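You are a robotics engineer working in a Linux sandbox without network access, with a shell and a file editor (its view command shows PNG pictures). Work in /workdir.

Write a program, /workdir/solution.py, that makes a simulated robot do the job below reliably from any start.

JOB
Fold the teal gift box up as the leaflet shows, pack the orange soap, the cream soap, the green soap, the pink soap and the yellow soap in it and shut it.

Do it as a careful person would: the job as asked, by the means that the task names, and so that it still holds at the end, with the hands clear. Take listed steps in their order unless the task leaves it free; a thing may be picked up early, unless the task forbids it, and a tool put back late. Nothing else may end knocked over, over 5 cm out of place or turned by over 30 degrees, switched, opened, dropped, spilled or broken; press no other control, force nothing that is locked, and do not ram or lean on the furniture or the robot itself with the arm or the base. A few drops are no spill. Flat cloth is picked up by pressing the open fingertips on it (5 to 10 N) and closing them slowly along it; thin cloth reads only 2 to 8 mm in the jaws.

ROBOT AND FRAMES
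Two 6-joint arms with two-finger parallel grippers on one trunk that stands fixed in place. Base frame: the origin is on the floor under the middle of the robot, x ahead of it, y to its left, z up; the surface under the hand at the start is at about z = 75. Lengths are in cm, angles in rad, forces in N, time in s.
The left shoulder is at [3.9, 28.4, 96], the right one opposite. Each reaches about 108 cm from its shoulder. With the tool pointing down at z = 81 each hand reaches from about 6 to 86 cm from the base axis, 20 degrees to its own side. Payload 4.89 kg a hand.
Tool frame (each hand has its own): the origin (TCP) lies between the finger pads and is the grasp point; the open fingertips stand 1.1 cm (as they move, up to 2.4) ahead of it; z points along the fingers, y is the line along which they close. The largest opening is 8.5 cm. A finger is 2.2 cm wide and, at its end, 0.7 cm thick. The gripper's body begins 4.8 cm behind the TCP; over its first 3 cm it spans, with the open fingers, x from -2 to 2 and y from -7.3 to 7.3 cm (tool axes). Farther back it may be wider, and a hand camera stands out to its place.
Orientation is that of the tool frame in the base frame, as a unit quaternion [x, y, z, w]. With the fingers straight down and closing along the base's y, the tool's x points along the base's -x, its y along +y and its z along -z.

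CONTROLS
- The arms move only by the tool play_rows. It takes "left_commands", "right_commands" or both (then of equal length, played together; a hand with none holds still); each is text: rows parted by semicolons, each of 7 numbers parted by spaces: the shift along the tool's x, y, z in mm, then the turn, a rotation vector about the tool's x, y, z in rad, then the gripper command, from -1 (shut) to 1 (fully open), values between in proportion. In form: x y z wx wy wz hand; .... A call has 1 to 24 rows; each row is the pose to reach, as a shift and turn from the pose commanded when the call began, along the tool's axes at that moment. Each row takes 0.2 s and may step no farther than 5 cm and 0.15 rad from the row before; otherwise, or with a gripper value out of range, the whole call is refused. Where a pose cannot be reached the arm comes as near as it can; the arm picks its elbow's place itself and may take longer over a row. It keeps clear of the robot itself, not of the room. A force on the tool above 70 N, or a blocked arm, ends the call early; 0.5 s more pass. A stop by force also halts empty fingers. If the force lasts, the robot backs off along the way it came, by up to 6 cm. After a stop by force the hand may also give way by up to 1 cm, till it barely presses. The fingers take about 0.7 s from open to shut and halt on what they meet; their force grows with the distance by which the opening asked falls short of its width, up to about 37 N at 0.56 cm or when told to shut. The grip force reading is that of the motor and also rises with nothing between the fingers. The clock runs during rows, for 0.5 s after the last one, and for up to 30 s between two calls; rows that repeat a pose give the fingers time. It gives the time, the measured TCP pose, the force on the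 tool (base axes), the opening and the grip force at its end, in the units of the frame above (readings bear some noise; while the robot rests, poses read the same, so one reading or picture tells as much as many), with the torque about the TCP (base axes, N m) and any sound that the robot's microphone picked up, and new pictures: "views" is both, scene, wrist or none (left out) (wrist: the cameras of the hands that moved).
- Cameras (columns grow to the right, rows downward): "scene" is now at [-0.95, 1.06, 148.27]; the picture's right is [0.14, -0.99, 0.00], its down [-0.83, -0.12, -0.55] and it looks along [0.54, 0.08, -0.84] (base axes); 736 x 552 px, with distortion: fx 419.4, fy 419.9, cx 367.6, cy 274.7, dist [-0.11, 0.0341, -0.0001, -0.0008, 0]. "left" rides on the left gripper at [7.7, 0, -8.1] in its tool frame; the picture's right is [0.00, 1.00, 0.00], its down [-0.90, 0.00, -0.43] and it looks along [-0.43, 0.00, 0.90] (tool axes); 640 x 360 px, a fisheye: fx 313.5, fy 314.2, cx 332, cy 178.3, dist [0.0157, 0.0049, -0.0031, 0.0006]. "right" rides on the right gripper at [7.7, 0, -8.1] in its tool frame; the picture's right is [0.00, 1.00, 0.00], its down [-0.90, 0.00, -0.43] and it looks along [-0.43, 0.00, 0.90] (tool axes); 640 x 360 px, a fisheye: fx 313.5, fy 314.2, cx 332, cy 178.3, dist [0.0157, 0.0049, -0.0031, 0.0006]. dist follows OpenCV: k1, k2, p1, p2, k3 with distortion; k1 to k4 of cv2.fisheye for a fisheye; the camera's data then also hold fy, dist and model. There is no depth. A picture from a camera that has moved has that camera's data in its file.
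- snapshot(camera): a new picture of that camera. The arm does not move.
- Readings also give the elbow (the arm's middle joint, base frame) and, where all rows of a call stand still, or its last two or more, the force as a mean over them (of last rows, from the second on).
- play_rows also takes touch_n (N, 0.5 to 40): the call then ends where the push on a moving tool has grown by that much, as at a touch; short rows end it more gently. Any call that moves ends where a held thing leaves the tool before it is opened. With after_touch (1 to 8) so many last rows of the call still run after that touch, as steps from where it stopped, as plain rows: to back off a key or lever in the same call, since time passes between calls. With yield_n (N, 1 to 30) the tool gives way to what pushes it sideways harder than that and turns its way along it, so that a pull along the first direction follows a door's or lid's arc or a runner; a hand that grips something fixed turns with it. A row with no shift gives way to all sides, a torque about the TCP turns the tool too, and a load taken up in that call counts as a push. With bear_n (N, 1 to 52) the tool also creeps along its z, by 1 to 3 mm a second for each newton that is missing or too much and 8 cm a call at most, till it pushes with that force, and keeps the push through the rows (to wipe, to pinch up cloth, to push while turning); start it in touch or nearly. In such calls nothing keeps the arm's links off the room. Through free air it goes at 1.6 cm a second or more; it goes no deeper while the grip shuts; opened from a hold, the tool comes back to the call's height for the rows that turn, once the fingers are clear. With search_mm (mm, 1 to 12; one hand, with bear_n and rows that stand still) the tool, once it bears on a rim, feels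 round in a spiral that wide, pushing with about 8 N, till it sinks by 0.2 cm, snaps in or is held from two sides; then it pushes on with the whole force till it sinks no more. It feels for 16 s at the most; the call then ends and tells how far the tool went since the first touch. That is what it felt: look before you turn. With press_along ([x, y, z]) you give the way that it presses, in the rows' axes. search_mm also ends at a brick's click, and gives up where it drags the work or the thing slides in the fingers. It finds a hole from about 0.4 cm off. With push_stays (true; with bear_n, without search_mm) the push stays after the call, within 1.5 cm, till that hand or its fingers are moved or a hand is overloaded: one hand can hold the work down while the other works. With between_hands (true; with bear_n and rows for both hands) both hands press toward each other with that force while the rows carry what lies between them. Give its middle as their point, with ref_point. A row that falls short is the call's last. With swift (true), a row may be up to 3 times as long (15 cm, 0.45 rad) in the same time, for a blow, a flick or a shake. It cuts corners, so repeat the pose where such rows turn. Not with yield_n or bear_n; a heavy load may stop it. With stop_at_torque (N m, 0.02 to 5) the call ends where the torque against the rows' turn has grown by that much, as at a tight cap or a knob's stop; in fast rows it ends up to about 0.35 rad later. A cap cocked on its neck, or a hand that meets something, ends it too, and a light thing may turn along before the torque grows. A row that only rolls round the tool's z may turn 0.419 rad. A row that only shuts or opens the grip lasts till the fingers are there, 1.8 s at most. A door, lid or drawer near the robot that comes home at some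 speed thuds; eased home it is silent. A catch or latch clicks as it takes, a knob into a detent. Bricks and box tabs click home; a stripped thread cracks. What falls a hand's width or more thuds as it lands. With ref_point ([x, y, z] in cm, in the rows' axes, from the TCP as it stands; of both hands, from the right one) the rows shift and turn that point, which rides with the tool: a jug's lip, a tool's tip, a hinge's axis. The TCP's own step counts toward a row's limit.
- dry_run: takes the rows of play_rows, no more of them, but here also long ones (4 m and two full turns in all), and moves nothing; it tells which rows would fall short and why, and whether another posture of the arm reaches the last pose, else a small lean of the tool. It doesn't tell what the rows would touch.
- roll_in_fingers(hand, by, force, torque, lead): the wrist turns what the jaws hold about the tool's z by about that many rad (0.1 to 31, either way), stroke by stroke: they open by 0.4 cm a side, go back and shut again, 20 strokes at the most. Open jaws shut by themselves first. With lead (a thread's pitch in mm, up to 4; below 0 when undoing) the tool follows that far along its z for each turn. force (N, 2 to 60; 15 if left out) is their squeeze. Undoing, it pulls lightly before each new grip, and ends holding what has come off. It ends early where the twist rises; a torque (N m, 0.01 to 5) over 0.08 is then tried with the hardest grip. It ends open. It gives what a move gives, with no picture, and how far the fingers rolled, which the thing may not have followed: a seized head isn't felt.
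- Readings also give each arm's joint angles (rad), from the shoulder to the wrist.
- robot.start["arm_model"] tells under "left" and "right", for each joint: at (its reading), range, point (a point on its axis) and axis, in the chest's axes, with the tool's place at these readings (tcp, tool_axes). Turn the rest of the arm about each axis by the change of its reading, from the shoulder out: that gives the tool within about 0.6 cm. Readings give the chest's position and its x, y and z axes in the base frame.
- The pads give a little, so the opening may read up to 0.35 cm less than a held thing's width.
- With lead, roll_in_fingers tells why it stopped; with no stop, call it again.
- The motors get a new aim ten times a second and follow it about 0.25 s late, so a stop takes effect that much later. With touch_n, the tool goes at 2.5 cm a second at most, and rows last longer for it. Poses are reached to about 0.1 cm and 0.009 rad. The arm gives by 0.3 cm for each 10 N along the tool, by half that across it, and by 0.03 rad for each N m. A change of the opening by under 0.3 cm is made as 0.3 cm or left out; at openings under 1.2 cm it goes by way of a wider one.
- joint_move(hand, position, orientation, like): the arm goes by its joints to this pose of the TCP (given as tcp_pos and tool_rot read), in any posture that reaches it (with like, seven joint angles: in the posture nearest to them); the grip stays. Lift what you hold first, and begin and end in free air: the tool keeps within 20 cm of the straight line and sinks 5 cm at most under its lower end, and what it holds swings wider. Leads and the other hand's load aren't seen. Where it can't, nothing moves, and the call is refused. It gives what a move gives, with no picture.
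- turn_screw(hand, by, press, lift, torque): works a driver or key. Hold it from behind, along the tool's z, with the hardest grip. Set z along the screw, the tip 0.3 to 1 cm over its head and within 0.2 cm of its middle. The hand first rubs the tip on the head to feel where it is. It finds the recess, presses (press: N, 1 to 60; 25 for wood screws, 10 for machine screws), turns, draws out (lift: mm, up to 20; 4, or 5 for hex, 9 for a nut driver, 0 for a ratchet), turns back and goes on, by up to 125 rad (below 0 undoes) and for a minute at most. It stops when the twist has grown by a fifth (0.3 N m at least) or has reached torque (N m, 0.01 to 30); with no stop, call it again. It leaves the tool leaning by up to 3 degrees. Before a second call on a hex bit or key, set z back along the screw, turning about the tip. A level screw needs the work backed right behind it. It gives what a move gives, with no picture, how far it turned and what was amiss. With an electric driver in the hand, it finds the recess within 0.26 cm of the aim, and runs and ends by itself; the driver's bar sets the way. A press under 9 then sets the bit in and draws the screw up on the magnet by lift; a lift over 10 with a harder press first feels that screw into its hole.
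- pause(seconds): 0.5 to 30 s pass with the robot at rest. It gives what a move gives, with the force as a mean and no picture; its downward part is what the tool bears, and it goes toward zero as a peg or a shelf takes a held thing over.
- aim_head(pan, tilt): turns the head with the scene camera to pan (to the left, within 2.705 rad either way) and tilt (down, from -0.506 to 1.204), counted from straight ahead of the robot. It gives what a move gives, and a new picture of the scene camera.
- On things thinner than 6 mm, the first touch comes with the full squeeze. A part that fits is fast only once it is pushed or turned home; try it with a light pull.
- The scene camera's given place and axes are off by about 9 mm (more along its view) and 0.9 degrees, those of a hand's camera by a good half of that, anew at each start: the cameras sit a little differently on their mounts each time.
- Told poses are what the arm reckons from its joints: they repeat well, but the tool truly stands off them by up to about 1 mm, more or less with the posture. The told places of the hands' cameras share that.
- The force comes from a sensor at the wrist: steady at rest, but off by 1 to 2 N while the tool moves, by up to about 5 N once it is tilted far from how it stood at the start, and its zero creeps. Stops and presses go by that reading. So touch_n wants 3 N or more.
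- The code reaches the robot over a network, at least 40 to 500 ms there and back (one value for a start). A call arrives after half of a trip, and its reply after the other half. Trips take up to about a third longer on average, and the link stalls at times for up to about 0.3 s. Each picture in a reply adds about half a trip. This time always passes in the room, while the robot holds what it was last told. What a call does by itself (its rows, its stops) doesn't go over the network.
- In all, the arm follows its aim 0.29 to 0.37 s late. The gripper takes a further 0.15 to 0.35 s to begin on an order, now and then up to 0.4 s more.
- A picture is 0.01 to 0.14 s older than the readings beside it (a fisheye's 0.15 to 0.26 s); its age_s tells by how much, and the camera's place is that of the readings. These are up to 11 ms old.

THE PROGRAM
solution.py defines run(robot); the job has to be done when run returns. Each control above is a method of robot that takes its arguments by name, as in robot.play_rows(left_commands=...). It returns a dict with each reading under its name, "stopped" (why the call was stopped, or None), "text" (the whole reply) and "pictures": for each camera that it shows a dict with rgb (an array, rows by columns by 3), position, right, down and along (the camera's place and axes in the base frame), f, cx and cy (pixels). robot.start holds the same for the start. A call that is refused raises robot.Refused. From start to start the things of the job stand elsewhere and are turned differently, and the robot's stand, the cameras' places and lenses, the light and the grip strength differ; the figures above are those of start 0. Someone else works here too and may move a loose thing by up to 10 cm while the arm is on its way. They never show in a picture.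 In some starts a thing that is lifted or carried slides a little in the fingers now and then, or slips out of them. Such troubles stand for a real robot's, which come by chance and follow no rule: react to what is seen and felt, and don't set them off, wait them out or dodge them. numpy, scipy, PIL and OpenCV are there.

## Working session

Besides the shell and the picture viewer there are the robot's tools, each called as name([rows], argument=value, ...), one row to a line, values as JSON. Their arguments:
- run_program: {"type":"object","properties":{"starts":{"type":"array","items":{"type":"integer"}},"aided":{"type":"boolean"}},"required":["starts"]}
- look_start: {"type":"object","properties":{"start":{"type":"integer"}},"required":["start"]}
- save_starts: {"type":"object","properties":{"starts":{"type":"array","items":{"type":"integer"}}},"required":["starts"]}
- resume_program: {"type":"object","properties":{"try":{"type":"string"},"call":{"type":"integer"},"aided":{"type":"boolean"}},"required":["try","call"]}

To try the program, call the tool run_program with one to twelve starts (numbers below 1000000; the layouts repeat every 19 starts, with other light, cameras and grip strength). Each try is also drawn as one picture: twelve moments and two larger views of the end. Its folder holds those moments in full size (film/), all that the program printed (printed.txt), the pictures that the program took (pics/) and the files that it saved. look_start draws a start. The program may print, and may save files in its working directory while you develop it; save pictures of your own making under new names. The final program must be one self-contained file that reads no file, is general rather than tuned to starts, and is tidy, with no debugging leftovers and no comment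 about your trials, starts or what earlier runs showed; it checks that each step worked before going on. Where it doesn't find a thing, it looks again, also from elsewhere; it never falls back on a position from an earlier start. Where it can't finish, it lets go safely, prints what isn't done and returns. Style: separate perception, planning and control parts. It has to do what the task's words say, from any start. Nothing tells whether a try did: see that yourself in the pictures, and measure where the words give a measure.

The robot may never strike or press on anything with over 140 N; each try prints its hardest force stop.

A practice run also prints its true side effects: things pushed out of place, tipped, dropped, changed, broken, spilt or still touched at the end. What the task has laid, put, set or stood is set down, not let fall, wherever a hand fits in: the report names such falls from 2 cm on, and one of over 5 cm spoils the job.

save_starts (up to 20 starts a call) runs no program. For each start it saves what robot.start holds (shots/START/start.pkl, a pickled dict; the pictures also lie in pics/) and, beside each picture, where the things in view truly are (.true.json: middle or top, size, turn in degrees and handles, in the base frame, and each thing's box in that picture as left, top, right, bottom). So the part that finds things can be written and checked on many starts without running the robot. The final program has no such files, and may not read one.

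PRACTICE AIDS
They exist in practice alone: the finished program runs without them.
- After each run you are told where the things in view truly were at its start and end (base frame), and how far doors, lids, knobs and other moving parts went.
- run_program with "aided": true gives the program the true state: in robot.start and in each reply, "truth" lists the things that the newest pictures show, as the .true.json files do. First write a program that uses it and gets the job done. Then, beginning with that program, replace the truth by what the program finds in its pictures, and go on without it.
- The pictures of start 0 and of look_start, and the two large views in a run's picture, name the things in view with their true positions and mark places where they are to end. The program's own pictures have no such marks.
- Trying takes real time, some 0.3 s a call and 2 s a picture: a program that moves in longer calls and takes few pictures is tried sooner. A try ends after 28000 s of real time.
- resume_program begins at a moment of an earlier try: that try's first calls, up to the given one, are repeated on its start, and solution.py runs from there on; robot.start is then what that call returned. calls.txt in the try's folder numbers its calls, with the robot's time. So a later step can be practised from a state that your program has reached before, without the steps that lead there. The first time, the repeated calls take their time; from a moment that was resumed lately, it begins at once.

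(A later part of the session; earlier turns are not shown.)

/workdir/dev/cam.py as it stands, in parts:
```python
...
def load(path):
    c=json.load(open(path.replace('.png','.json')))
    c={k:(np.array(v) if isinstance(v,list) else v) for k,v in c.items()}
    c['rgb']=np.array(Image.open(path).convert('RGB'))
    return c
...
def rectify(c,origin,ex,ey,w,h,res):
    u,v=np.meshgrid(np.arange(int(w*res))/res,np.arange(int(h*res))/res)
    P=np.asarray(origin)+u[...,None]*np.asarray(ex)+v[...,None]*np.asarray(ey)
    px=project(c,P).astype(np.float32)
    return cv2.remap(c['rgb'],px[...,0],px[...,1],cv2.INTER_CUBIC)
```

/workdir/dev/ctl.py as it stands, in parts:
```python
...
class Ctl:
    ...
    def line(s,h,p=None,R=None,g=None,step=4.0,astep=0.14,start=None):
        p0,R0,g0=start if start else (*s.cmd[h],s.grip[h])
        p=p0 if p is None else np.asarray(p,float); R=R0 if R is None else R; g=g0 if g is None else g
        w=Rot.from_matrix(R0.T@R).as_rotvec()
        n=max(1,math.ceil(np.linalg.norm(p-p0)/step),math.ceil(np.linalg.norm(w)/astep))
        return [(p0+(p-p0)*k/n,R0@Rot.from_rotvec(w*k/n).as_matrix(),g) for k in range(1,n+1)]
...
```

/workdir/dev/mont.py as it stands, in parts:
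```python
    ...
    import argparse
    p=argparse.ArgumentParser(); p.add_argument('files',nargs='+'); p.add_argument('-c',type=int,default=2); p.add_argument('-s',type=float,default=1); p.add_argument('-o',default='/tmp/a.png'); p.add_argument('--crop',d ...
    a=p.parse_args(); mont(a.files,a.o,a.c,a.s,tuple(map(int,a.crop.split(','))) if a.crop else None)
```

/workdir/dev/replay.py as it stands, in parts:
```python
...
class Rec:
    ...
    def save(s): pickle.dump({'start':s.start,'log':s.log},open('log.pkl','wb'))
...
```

resume_program(try="runs/049_start4", call=322, aided=true)

```text
start 4: the program ran to its end; ended at 670 s after 46 calls; force stops 0; side effects: none; picture: runs/051_start4/film.png
truly, at the start (base frame, cm): teal gift box middle [47.3, 5.0, 75.1], turned -92.0 degrees; orange soap middle [43.2, -36.1, 76.8], turned 4.0 degrees; teal gift box inside top [47.4, 4.9, 75.3], turned -92.0 degrees; cream soap middle [53.1, -32.0, 76.8], turned -3.0 degrees; green soap middle [43.1, -28.1, 76.8], turned -1.0 degrees; pink soap middle [53.0, -24.0, 76.8], turned 6.0 degrees; yellow soap middle [43.0, -20.1, 76.8], turned 2.0 degrees; clothes peg jaw middle [63.3, -57.9, 86.0], turned to -0.0 degrees (shut 0.0, open 18.0); clothes peg middle [59.9, -57.9, 86.0], turned -92.0 degrees; clothes peg jaw middle [58.9, -57.9, 86.0], turned to -0.0 degrees (shut 0.0, open 18.0); clothes peg middle [64.4, -57.9, 86.0], turned -91.0 degrees; clothes peg jaw middle [67.2, -57.8, 86.0], turned to -0.0 degrees (shut 0.0, open 18.0); clothes peg middle [56.1, -57.9, 86.0], turned -89.0 degrees; clothes peg middle [68.2, -57.7, 86.0], turned -89.0 degrees; clothes peg jaw middle [55.0, -57.9, 86.0], turned to -0.0 degrees (shut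 0.0, open 18.0); clothes peg middle [59.3, -66.5, 86.0], turned -93.0 degrees
truly, at the end (base frame, cm): teal gift box middle [45.7, 2.3, 75.1], turned -109.0 degrees; teal gift box inside top [45.8, 2.2, 75.3], turned -109.0 degrees; teal gift box wall top middle [38.3, 4.9, 80.0], turned to 85.0 degrees (shut 90.0, open 0.0); teal gift box front wall middle [38.0, 5.0, 77.6], turned to 89.4 degrees (shut 90.0, open 0.0); teal gift box inner wall middle [38.6, 4.7, 77.7], turned to 94.1 degrees (shut 90.0, open 0.0); teal gift box lid flap middle [39.0, 4.6, 77.3], turned to 87.4 degrees (shut 90.0, open 0.0); teal gift box right lid wing middle [42.6, -7.5, 77.8], turned to 87.8 degrees (shut 90.0, open 0.0); teal gift box right side middle [42.2, -7.8, 77.6], turned to 89.5 degrees (shut 90.0, open 0.0); teal gift box lid middle [46.2, 2.1, 79.6], turned to 92.7 degrees (shut 90.0, open 0.0); teal gift box right back ear middle [50.4, -7.8, 77.6], turned to 90.4 degrees (shut 90.0, open 0.0); teal gift box left lid wing middle [49.3, 11.9, 77.8], turned to 87.8 degrees (shut 90.0, open 0.0); teal gift box left side middle [49.2, 12.3, 77.6], turned to 89.7 degrees (shut 90.0, open 0.0); teal gift box back wall middle [53.4, -0.4, 77.6], turned to 89.7 degrees (shut 90.0, open 0.0); soap board middle [48.1, -28.1, 75.4], turned 1.0 degrees
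truly, parts that move: clothes peg jaw turns from 0 (shut) to 18 (open) degrees: -0 at the start, -0 to -0 on the way, -0 at the end; clothes peg jaw turns from 0 (shut) to 18 (open) degrees: -0 at the start, -0 to -0 on the way, -0 at the end; clothes peg jaw turns from 0 (shut) to 18 (open) degrees: -0 at the start, -0 to -0 on the way, -0 at the end; clothes peg jaw turns from 0 (shut) to 18 (open) degrees: -0 at the start, -0 to -0 on the way, -0 at the end; teal gift box right lid wing turns from 90 (shut) to 0 (open) degrees: 89 at the start, 86.8 to 89 on the way, 87.8 at the end; teal gift box left lid wing turns from 90 (shut) to 0 (open) degrees: 92 at the start, 87.6 to 92 on the way, 87.8 at the end; teal gift box right side turns from 90 (shut) to 0 (open) degrees: 89.3 at the start, 88.9 to 89.5 on the way, 89.5 at the end; teal gift box left side turns from 90 (shut) to 0 (open) degrees: 89.8 at the start, 89.7 to 89.8 on the way, 89.7 at the end
==== resumed after call 322
[322]  [45.9, 2.4, 75.1] -108.0 0 RW=89 LW=92 RS=89.3 LS=89.8 LID=63 FLAP=79 WT=85 IW=94.1 FW=89.4
[323] released L [-1. -0.  0.] R [-0.2 -0.7  0. ]
[325]  [45.6, 2.3, 75.1] -108.0 0 RW=87.1 LW=87.6 RS=89.2 LS=89.8 LID=62.9 FLAP=79 LB=92.1 WT=85 IW=94.1 FW=89.4 BW=90.6 RB=91.7
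[328]  [45.6, 2.3, 75.1] -108.0 0 WT=85 FLAP=79 RW=87.1 FW=89.4 IW=94.1 RS=89.2 LID=62.9 LW=87.6 RB=91.7 LS=89.8
[330] guide L [-0.4 -1.3  8.7] R [-0.7 -0.7  1.3]
[332]  [45.7, 2.3, 75.1] -109.0 0 WT=85 FLAP=101.6 IW=94.1 FW=89.4 RW=86.8 LID=62.6 RS=88.9 LS=89.8 RB=91.7
[333] 160 L [-0.2 -1.5  8.5] R [0.5 1.2 3.8]
[335]  [45.7, 2.3, 75.1] -109.0 0 FLAP=106.9 WT=85 IW=94.1 FW=89.4 RW=87 RS=88.9 LID=67.1 LW=87.6 LS=89.7 RB=91.7
[336] 165 L [-0.2 -1.5  8.5] R [0.2 0.8 3.3]
[338]  [45.7, 2.3, 75.1] -109.0 0 FLAP=111.8 WT=85 RW=87.1 IW=94.1 FW=89.4 RS=88.9 LID=72.5 LW=87.6 LS=89.7 RB=91.7 BW=90.6
[339] 170 L [-0.4 -2.   8.5] R [-1.1  3.6  9.3]
[341]  [45.7, 2.3, 75.1] -109.0 0 FLAP=112 WT=85 RW=87.2 IW=94.1 FW=89.4 RS=88.9 LID=77.7 LW=87.6 LS=89.7 RB=91.7 BW=89.1
[344] left off [45.7, 2.3, 75.1] -109.0 0 RW=87.3 RS=88.9 FLAP=96.3 WT=85 LID=78.7 RB=91.7 FW=89.4 IW=94.1 BW=90.3 LW=87.6 LS=89.7 RF=89.6
[345] 175 L [0.  0.9 0.4] R [-1.2 -0.6  2.2]
[347]  [45.7, 2.3, 75.1] -109.0 0 RW=87.4 RS=88.9 RF=89.6 WT=85 FLAP=95.1 LID=83.3 RB=91.7 FW=89.4 IW=94.1 BW=90.6 LS=89.7 LW=87.7
[348] 180 L [0.1 0.9 0.4] R [-0.2 -2.1  3.7]
[350]  [45.7, 2.3, 75.1] -109.0 0 RW=87.6 RS=89 RF=89.6 WT=85 LID=88.4 RB=91.6 FLAP=91.7 FW=89.4 IW=94.1 BW=90.5 LW=87.7 LS=89.7
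[351] 183 L [0.  0.9 0.4] R [-1.1 -2.4  4.3]
[353]  [45.7, 2.3, 75.1] -109.0 0 RW=87.7 RS=89.4 RF=89.6 WT=85 LID=91.2 RB=91.4 FW=89.4 IW=94.1 FLAP=89.1 BW=90.4 LW=87.8 LS=89.7
[354] 185 L [0.2 0.8 0.3] R [-1.  -2.3  8.7]
[356]  [45.7, 2.3, 75.1] -109.0 0 RW=87.8 RS=89.5 RF=89.6 WT=85 LID=92.3 RB=91.1 FW=89.4 FLAP=88 IW=94.1 BW=90.2 LW=87.8 LS=89.7
[360] up [45.7, 2.3, 75.1] -109.0 0 RW=87.8 RS=89.5 RF=89.6 WT=85 LID=92.7 RB=90.4 FW=89.4 IW=94.1 FLAP=87.4 BW=89.7 LW=87.8 LS=89.7
[364] up [45.7, 2.3, 75.1] -109.0 0 WT=85 FW=89.4 IW=94.1 FLAP=87.4 RW=87.8 RS=89.5 RF=89.6 LID=92.7 RB=90.4 LW=87.8 LS=89.7 BW=89.7
[368] later [45.7, 2.3, 75.1] -109.0 0 WT=85 FW=89.4 IW=94.1 FLAP=87.4 RW=87.8 RS=89.5 LID=92.7 RB=90.4 LW=87.8 LS=89.7 BW=89.7
```

```bash
cd /workdir; cp solution.py dev/seq7.py; cat > dev/maps.py <<'EOF'
import sys; sys.path.insert(0,'dev')
from cam import *
ims=[]
for s in range(19):
    c=load(f'shots/{s}/pics/000_scene.png'); res=2.6
    im=rectify(c,[110,80,75],[0,-1,0],[-1,0,0],140,100,res).copy()
    P=lambda x,y:(int((80-y)*res),int((110-x)*res))
    for x in range(20,110,20): cv2.line(im,P(x,80),P(x,-60),(255,255,255),1); cv2.putText(im,str(x),P(x,79),0,.35,(255,0,0))
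    for y in range(-40,80,20): cv2.line(im,P(10,y),P(110,y),(255,255,255),1); cv2.putText(im,str(y),P(12,y),0,.35,(255,0,0))
    cv2.putText(im,str(s),(150,20),0,.8,(255,255,0),2)
    ims.append(im)
ims.append(ims[0]*0)
Image.fromarray(np.vstack([np.hstack(ims[i:i+4]) for i in range(0,20,4)])).save('/tmp/a.png')
import pickle
for s in range(19):
    T={}
    for cam in('scene','left','right'):
        for t in json.load(open(f'shots/{s}/pics/000_{cam}.true.json'))['things']: T[t['name']]=t
    print(s,*['%s %s %s'%(n[-7:],T[n]['centre'][:2],T[n]['yaw']) for n in('teal gift box','soap board','gift box leaflet') if n in T], [n for n in T if not any(k in n for k in('soap','peg','gift'))])
print(T.get('soap board'),T.get('gift box leaflet'))
EOF
python3 dev/maps.py
```

```text
0 ift box [44.2, 20.7] 11.0 []
1 ift box [53.2, 6.0] -110.0 []
2 ift box [53.9, 23.8] -124.0 []
3 ift box [36.9, 13.6] -82.0 []
4 ift box [47.3, 5.0] -92.0 []
5 ift box [51.8, 30.5] -8.0 p board [57.0, -18.4] 177.0 []
6 ift box [47.8, 18.1] -105.0 []
7 ift box [48.8, 6.1] -81.0 []
8 ift box [40.8, 25.4] -116.0 []
9 ift box [38.3, 15.4] -92.0 []
10 ift box [51.6, 21.8] -99.0 []
11 ift box [43.7, 25.0] -63.0 []
12 ift box [53.6, 17.4] -109.0 []
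13 ift box [41.7, 23.3] -104.0 []
14 ift box [38.0, 12.3] -79.0 []
15 ift box [45.1, 22.3] -104.0 []
16 ift box [34.9, 16.6] -91.0 ['small orange t-shirt']
17 ift box [40.3, 21.0] -92.0 []
18 ift box [38.7, 21.8] -92.0 p board [48.9, -13.4] 41.0 []
{'name': 'soap board', 'centre': [48.9, -13.4, 75.4], 'size': [20.0, 25.0, 0.8], 'yaw': 41.0, 'tilt': 0, 'foot_top_z': [75.0, 75.7], 'box': [288, -40, 527, 199]} None
```

View /tmp/a.png

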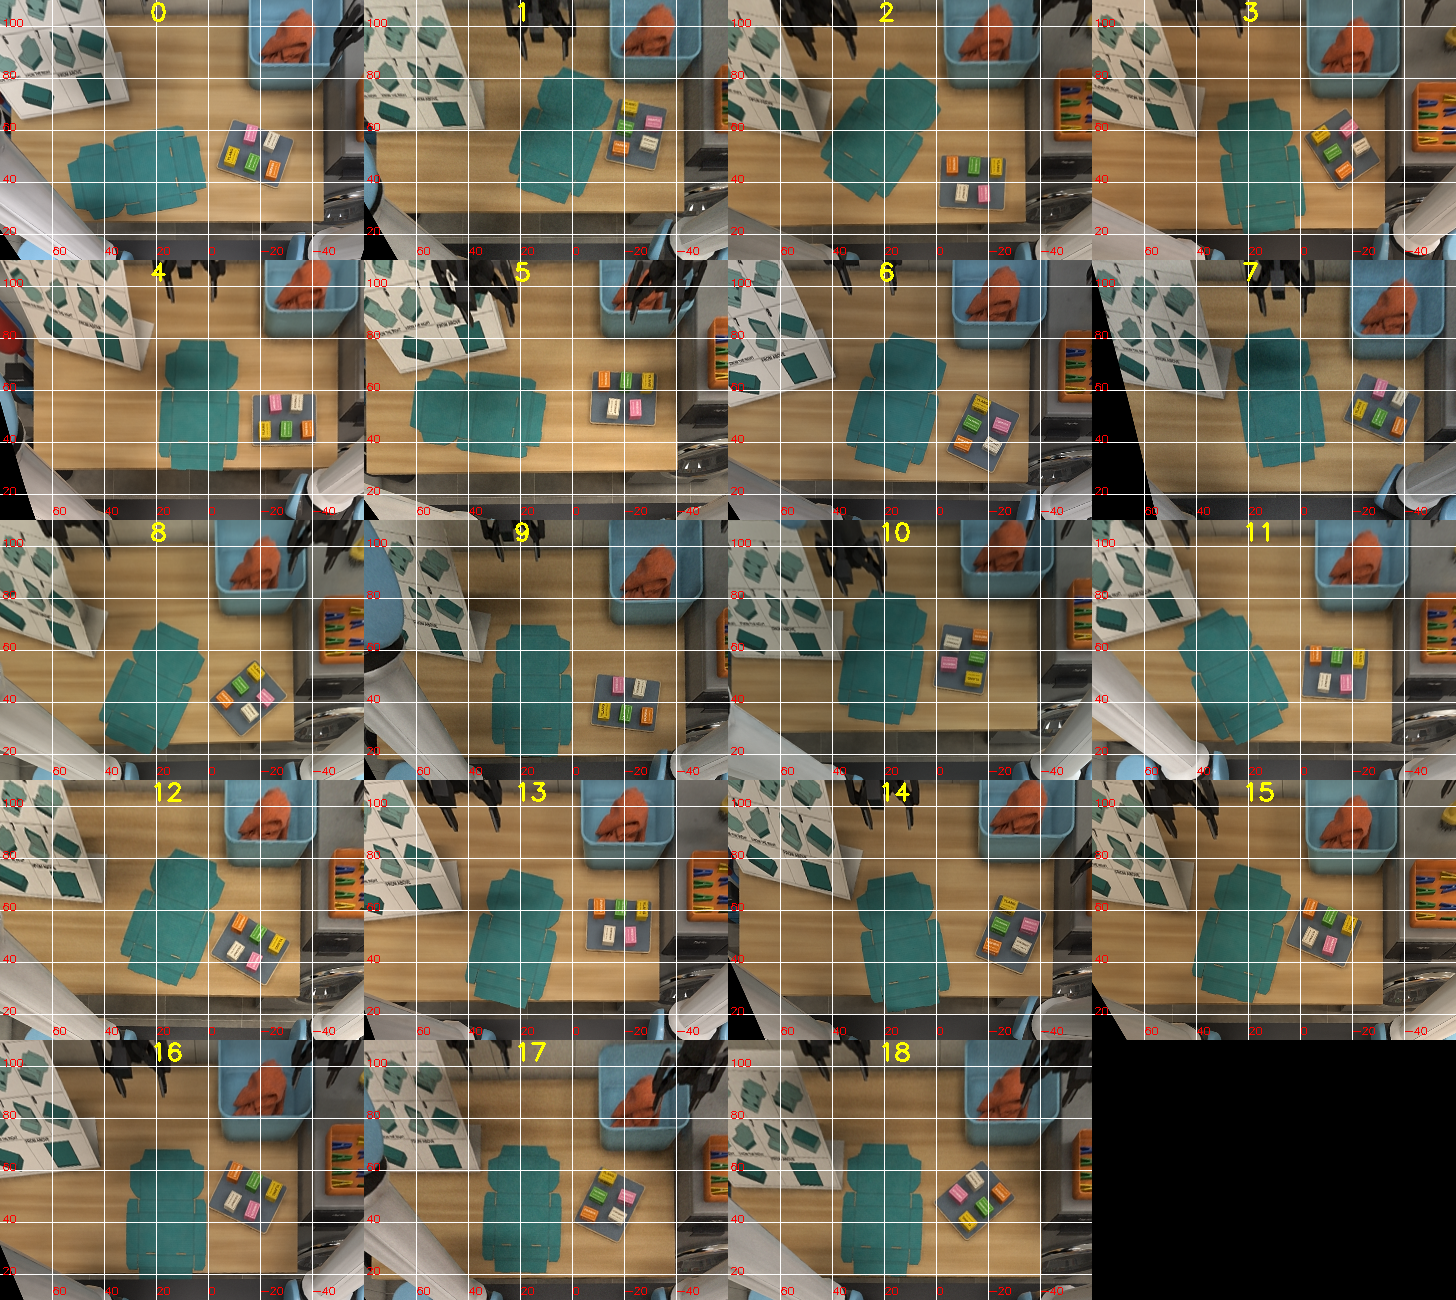

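```bash
cd /workdir; ls; ls dev; cat dev/ctl.py; cat dev/exp2.py
```

```text
dev
pics
runs
shots
solution.py
start0
__pycache__
cam.py
ctl.py
exp.py
exp2.py
maps.py
mont.py
replay.py
resume.json
rs.sh
seq1.py
seq2.py
seq3.py
seq4.py
seq5.py
seq6.py
seq7.py
import numpy as np, math
from scipy.spatial.transform import Rotation as Rot
def unit(v):
    v=np.asarray(v,float); return v/np.linalg.norm(v)
def frame(z,y):
    z=unit(z); y=unit(np.asarray(y,float)-np.dot(y,z)*z)
    return np.column_stack([np.cross(y,z),y,z])
def rot(axis,a): return Rot.from_rotvec(unit(axis)*a).as_matrix()
class Ctl:
    def __init__(s,robot):
        s.r=robot; s.last=robot.start; s.cmd={}; s.grip={}
        for h in('left','right'):
            s.sync(h); s.grip[h]=min(8.5,robot.start[h+'_opening'])
    def meas(s,h): return np.array(s.last[h+'_tcp_pos'],float),Rot.from_quat(s.last[h+'_tool_rot']).as_matrix()
    def sync(s,h): s.cmd[h]=s.meas(h)
    def rows(s,h,poses):
        p0,R0=s.cmd[h]; out=[]
        for p,R,g in poses:
            d=R0.T@(p-p0)*10; w=Rot.from_matrix(R0.T@R).as_rotvec()
            out.append('%.2f %.2f %.2f %.5f %.5f %.5f %.4f'%(*d,*w,np.clip(g/4.25-1,-1,1)))
        return '; '.join(out)
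    def play(s,paths,**kw):
        n=max(len(v) for v in paths.values())
        paths={h:list(v)+[v[-1]]*(n-len(v)) for h,v in paths.items()}
        views=kw.pop('views',None)
        for i in range(0,n,24):
            a={h+'_commands':s.rows(h,v[i:i+24]) for h,v in paths.items()}
            if views and i+24>=n: a['views']=views
            s.last=s.r.play_rows(**a,**kw)
            for h,v in paths.items():
                p,R,g=v[i:i+24][-1]; s.cmd[h]=(p,R); s.grip[h]=g
            short=[k for k in s.last if 'out of reach' in k]
            if short and getattr(s,'strict',0): print('SHORT',short,s.last[short[0]]); raise SystemExit
            if s.last['stopped'] and getattr(s,'strict',0): print('STOP',s.last['stopped'][:90]); raise SystemExit
            if s.last['stopped']:
                print('STOPPED',s.last['stopped'][:100])
                for h in paths: s.sync(h)
                break
        return s.last
    def line(s,h,p=None,R=None,g=None,step=4.0,astep=0.14,start=None):
        p0,R0,g0=start if start else (*s.cmd[h],s.grip[h])
        p=p0 if p is None else np.asarray(p,float); R=R0 if R is None else R; g=g0 if g is None else g
        w=Rot.from_matrix(R0.T@R).as_rotvec()
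        n=max(1,math.ceil(np.linalg.norm(p-p0)/step),math.ceil(np.linalg.norm(w)/astep))
        return [(p0+(p-p0)*k/n,R0@Rot.from_rotvec(w*k/n).as_matrix(),g) for k in range(1,n+1)]
    def move(s,h,p=None,R=None,g=None,step=4.0,astep=0.14,**kw):
        return s.play({h:s.line(h,p,R,g,step,astep)},**kw)
CAM=np.array([7.7,0,-8.1]); CAMA=unit([-0.43,0,0.903])
def campose(pos,along,right):
    Rc=frame(along,right); Rt=frame(CAMA,[0,1,0]); R=Rc@Rt.T
    return np.asarray(pos,float)-R@CAM,R
def tiplen(w):
    return math.sqrt(5.75**2-(3.7-(8.5-w)/2)**2)-3.34
class Box:
    def __init__(s,x,y,yaw):
        s.o=np.array([x,y,75.0]); s.R=rot([0,0,1],math.radians(yaw))
    def P(s,p): return s.o+s.R@np.asarray(p,float)
    def pose(s,tip,x,z=(0,0,-1),g=0.0):
        z=unit(z); x=unit(np.asarray(x,float)-np.dot(x,z)*z)
        R=s.R@np.column_stack([x,np.cross(z,x),z])
        return s.P(tip)-R[:,2]*tiplen(g),R,g
    def inv(s,p): return s.R.T@(np.asarray(p)-s.o)
def state(r,tag=''):
    out=[]
    for t in r.get('truth',[]):
        n=t['name']
        if n=='teal gift box': out.append('box %s %s t%s'%(t['centre'],t['yaw'],t['tilt']))
        elif n.startswith('teal') and 'now' in t and abs(t['now'])>0.5: out.append('%s=%g'%(SH[n[14:]],t['now']))
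    print(tag,'t=%s'%r.get('time'),'|',', '.join(out),'| FL',r.get('left_ft_force'),'FR',r.get('right_ft_force'),(r.get('stopped') or '')[:60])
def chain(c,h,poses,step=4.0,astep=0.14):
    cur=(*c.cmd[h],c.grip[h]); out=[]
    for q in poses:
        out+=c.line(h,*q,step=step,astep=astep,start=cur); cur=q
    return out
def go(c,h,*poses,step=4.0,astep=0.14,**kw):
    return c.play({h:chain(c,h,poses,step,astep)},**kw)

SH={'left side':'LS','right side':'RS','left front ear':'LF','left back ear':'LB','right front ear':'RF','right back ear':'RB','front wall':'FW','wall top':'WT','inner wall':'IW','back wall':'BW','lid':'LID','lid flap':'FLAP','left lid wing':'LW','right lid wing':'RW'}
from ctl import *
Z=np.array([0,0,1.]); U=np.array([1.,0,0]); V=np.array([0,1.,0])
rad=math.radians
def cs(a): return math.cos(rad(a)),math.sin(rad(a))
class X:
    def __init__(s,robot):
        s.robot=robot; s.c=Ctl(robot); s.ang={}; s.see(robot.start)
    def see(s,r,move=True):
        for t in r.get('truth',[]):
            n=t['name']
            if n=='teal gift box': s.b=s.b if not move else Box(t['centre'][0],t['centre'][1],t['yaw']); s.bt=t
            elif n.startswith('teal') and 'now' in t: s.ang[SH[n[14:]]]=t['now']
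    def st(s,tag,cams=('scene',),keep=False):
        b=s.b; s.ang={}
        for cam in cams: s.see(s.robot.snapshot(camera=cam))
        print('[%d] %s'%(len(s.robot.log),tag),s.bt['centre'],s.bt['yaw'],s.bt['tilt'],' '.join('%s=%g'%kv for kv in s.ang.items() if abs(kv[1])>1))
        if keep: s.b=b
    def F(s,h): return np.round(s.b.R.T@np.array(s.c.last[h+'_ft_force']),1)
    def f(s,tag):
        r=s.c.last; print('[%d]'%len(s.robot.log),tag,'L',s.F('left'),'R',s.F('right'),*[l[:150] for l in r['text'].split('\n') if (':' not in l[:40] and 'joints allow' not in l) or 'heard' in l])
    def pose(s,pt,x,z=-Z,g=0.,oy=0.):
        p,R,g=s.b.pose(pt,x,z,g); return p-R[:,1]*oy,R,g
    def pad(s,pt,d,x,tilt,g):
        """pad tip of the finger on side d at pt; hand leans toward d by tilt"""
        c,n=cs(tilt); z=-Z*c-d*n; y=np.cross(z,x)
        return s.pose(pt,x,z,g,np.sign(y@d)*g/2)
    def hold(s,h,u,v,x,away=None,lean=0,depth=1.3,high=9):
        c=s.c; z=-Z if away is None else -Z*cs(lean)[0]-np.array(away)*cs(lean)[1]
        lift=1.1*cs(lean)[1]
        go(c,h,s.pose((u,v,high),x,z),s.pose((u,v,1.2+lift),x,z))
        go(c,h,s.pose((u,v,.3+lift-depth),x,z),step=.4); s.f('hold')
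    def up(s,h,dz=8):
        p,R=s.c.cmd[h]; s.c.move(h,p+Z*dz)
    def lift(s,h,hinge,d,x,L,force=15,to=46,g=4.5,high=9):
        c=s.c; H=np.array([*hinge,.15])
        def edge(a,extra=0,dz=0):
            co,si=cs(a)
            return s.pad(H+d*((L+extra)*co+.15*si)+Z*((L+extra)*si-.15*co+dz+.07),d,x,6,g)
        p,R,_=edge(0,.7)
        go(c,h,(p+Z*high,R,g),(p+Z*1,R,g)); w0=c.last[h+'_opening']
        push=force/22
        go(c,h,edge(0,.7,-.05),edge(0,0,-.05),edge(0,-push,0),edge(0,-push,0),step=.3); s.f('push %.2f %.2f'%(w0,c.last[h+'_opening']))
        for k in range(3):
            F=s.F(h)@d
            if F>force-2: break
            push+=(force-F)/20; go(c,h,edge(0,-push,0),edge(0,-push,0)); s.f('more')
        step=math.degrees(.3/L)
        go(c,h,*[edge(a,-push) for a in np.arange(step,to,step)]); s.f('lifted')
        go(c,h,*[edge(a,-push) for a in np.linspace(to,to*.5,4)],edge(to*.5,1.2))
    def face(s,hinge,d,x,a,r,g=4.5,tilt=25):
        co,si=cs(a); H=np.array([*hinge,.15])
        return s.pad(H+d*(r*co+.15*si)+Z*(r*si-.15*co),d,x,tilt,g)
    def fold(s,h,hinge,d,x,L,top,force=15,g=4.5):
        c=s.c; s.lift(h,hinge,d,x,L,force,g=g); r=L-1.0; H=np.array([*hinge,0])
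        go(c,h,s.pad(H+d*(L+1.2)+Z*1.2,d,x,25,g),s.pad(H+d*(L+.6)+Z*.4,d,x,25,g),s.pad(H+d*(L-.7)+Z*.4,d,x,25,g),step=.7)
        go(c,h,*[s.face(hinge,d,x,a,r,g) for a in np.linspace(20,top,14)],step=1); s.f('folded')
        go(c,h,*[s.face(hinge,d,x,a,r,g) for a in np.linspace(top,62,8)])
    def ear(s,h,su,sv,top,r=4.0,z=1.6):
        c=s.c; H=np.array([su*10.65,sv*7.85,z]); e0=np.array([0,sv,0.]); e1=np.array([-su,0,0.])
        def at(a):
            al=e0*math.cos(rad(a))+e1*math.sin(rad(a)); n=e0*math.sin(rad(a))-e1*math.cos(rad(a))
            return s.pose(H+al*r+n*(.15+1.1*abs(n[0])+.75*abs(n[1])),(su,0,0))
        p,R,g=at(-50); go(c,h,(p+Z*6,R,g),(p,R,g))
        go(c,h,*[at(a) for a in np.linspace(-50,top,18)]); s.f('ear')
        go(c,h,*[at(a) for a in np.linspace(top,top-75,6)]); s.up(h,6)
    def lift2(s,h,hinge,d,x,L,force=15,to=46,g=4.5,high=9,name='FW',tilt=6,step=.6):
        c=s.c; H=np.array([*hinge,.15])
        def edge(a,extra=0,dz=0):
            co,si=cs(a)
            return s.pad(H+d*((L+extra)*co+.15*si)+Z*((L+extra)*si-.15*co+dz+.07),d,x,tilt,g)
        p,R,_=edge(0,.7)
        if not s.robot.replaying() or 1:
            go(c,h,(p+Z*high,R,g),(p+Z*1,R,g)); w0=c.last[h+'_opening']
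            push=force/22
            go(c,h,edge(0,.7,-.05),edge(0,0,-.05),edge(0,-push,0),edge(0,-push,0),step=.3); s.f('push %.2f %.2f'%(w0,c.last[h+'_opening']))
        for k in range(4):
            F=s.F(h)@d
            if F>force-2: break
            push+=(force-F)/20; go(c,h,edge(0,-push,0),edge(0,-push,0)); s.f('more')
        da=math.degrees(step/L)
        for a in np.arange(da,to+da/2,da):
            go(c,h,edge(a-da/2,-push),edge(a,-push)); co,si=cs(a); F=s.F(h); N=F@(d*co+Z*si); T=F@(d*si-Z*co)
            s.see(s.robot.snapshot(camera=h),False)
            print('a %.1f N %.1f T %.1f push %.2f'%(a,N,T,push),{k:s.ang.get(k) for k in name.split()},s.bt['centre'])
            if N<2: raise SystemExit
            push+=(force-N)/25
        go(c,h,*[edge(a,-push) for a in np.linspace(to,to*.5,4)],edge(to*.5,1.2))
    def brace(s,h,want):
        """want: sideways force on the tool, box axes"""
        for k in range(2):
            e=s.F(h)-np.array(want,float); e[2]=0
            if np.linalg.norm(e)<2.5: break
            p,R=s.c.cmd[h]; q=(p+s.b.R@e/22,R,s.c.grip[h]); go(s.c,h,q,q); s.f('brace')
    def face2(s,hinge,d,x,a,r,g):
        return s.face(hinge,d,x,a,r,g,np.interp(a,[90,150],[25,0]))
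    def wedge(s,h,hinge,d,x,L,g,z=.4):
        H=np.array([*hinge,0])
        go(s.c,h,s.pad(H+d*(L+1.2)+Z*1.2,d,x,25,g),s.pad(H+d*(L+.6)+Z*z,d,x,25,g),s.pad(H+d*(L-.7)+Z*z,d,x,25,g),step=.7)
    def fold2(s,h,hinge,d,x,L,top,dwell=14,g=3.2):
        c=s.c; s.lift(h,hinge,d,x,L); r=L-.9; s.wedge(h,hinge,d,x,L,g)
        go(c,h,*[s.face2(hinge,d,x,a,r,g) for a in np.linspace(20,top,14)],step=1); s.f('folded')
        s.robot.pause(seconds=dwell)
        go(c,h,*[s.face2(hinge,d,x,a,r,g) for a in np.linspace(top,70,8)])
    def ear2(s,h,su,sv,top,r=4.0,dwell=0,a0=-40):
        c=s.c; H=np.array([su*10.65,sv*7.85,0]); e0=np.array([0,sv,0.]); e1=np.array([-su,0,0.])
        def at(a):
            al=e0*cs(a)[0]+e1*cs(a)[1]; n=e0*cs(a)[1]-e1*cs(a)[0]
            ln=np.interp(a,[0,90],[.14,0])
            return s.pose(H+al*r+n*(.15+1.1*abs(n[0])+.75*abs(n[1]))+Z*np.interp(a,[0,110],[.7,2.2]),(su,0,0),-Z+e1*ln)
        p,R,g=at(a0); go(c,h,(p+Z*7,R,g),(p,R,g))
        go(c,h,*[at(a) for a in np.linspace(a0,top,18)],touch_n=6); s.f('ear')
        if dwell: s.robot.pause(seconds=dwell)
        go(c,h,*[at(a) for a in np.linspace(top,top-75,6)]); s.up(h,6)
    def lift3(s,h,hinge,d,x,L,force=15,to=46,g=4.5,high=9):
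        c=s.c; H=np.array([*hinge,.15]); z0=0
        def edge(a,extra=0,dz=0):
            co,si=cs(a)
            return s.pad(H+d*((L+extra)*co+.15*si)+Z*((L+extra)*si-.15*co+dz+z0+.07),d,x,6,g)
        p,R,_=edge(0,.9)
        go(c,h,(p+Z*high,R,g),(p+Z*1,R,g),edge(0,.9,.4),edge(0,.9,.4)); F0=s.F(h)
        z0=-.15; go(c,h,edge(0,.9),edge(0,.9),step=.3); Fz=s.F(h)[2]-F0[2]; s.f('table')
        z0+=(Fz-3)/25
        push=force/22
        go(c,h,edge(0,.9),edge(0,0),edge(0,-push,0),edge(0,-push,0),step=.3); s.f('push z0 %.2f'%z0)
        for k in range(3):
            F=s.F(h)@d
            if F>force-2: break
            push+=(force-F)/20; go(c,h,edge(0,-push,0),edge(0,-push,0)); s.f('more')
        step=math.degrees(.3/L)
        go(c,h,*[edge(a,-push) for a in np.arange(step,to,step)]); s.f('lifted')
        go(c,h,*[edge(a,-push) for a in np.linspace(to,to*.5,4)],edge(to*.5,1.2))
```

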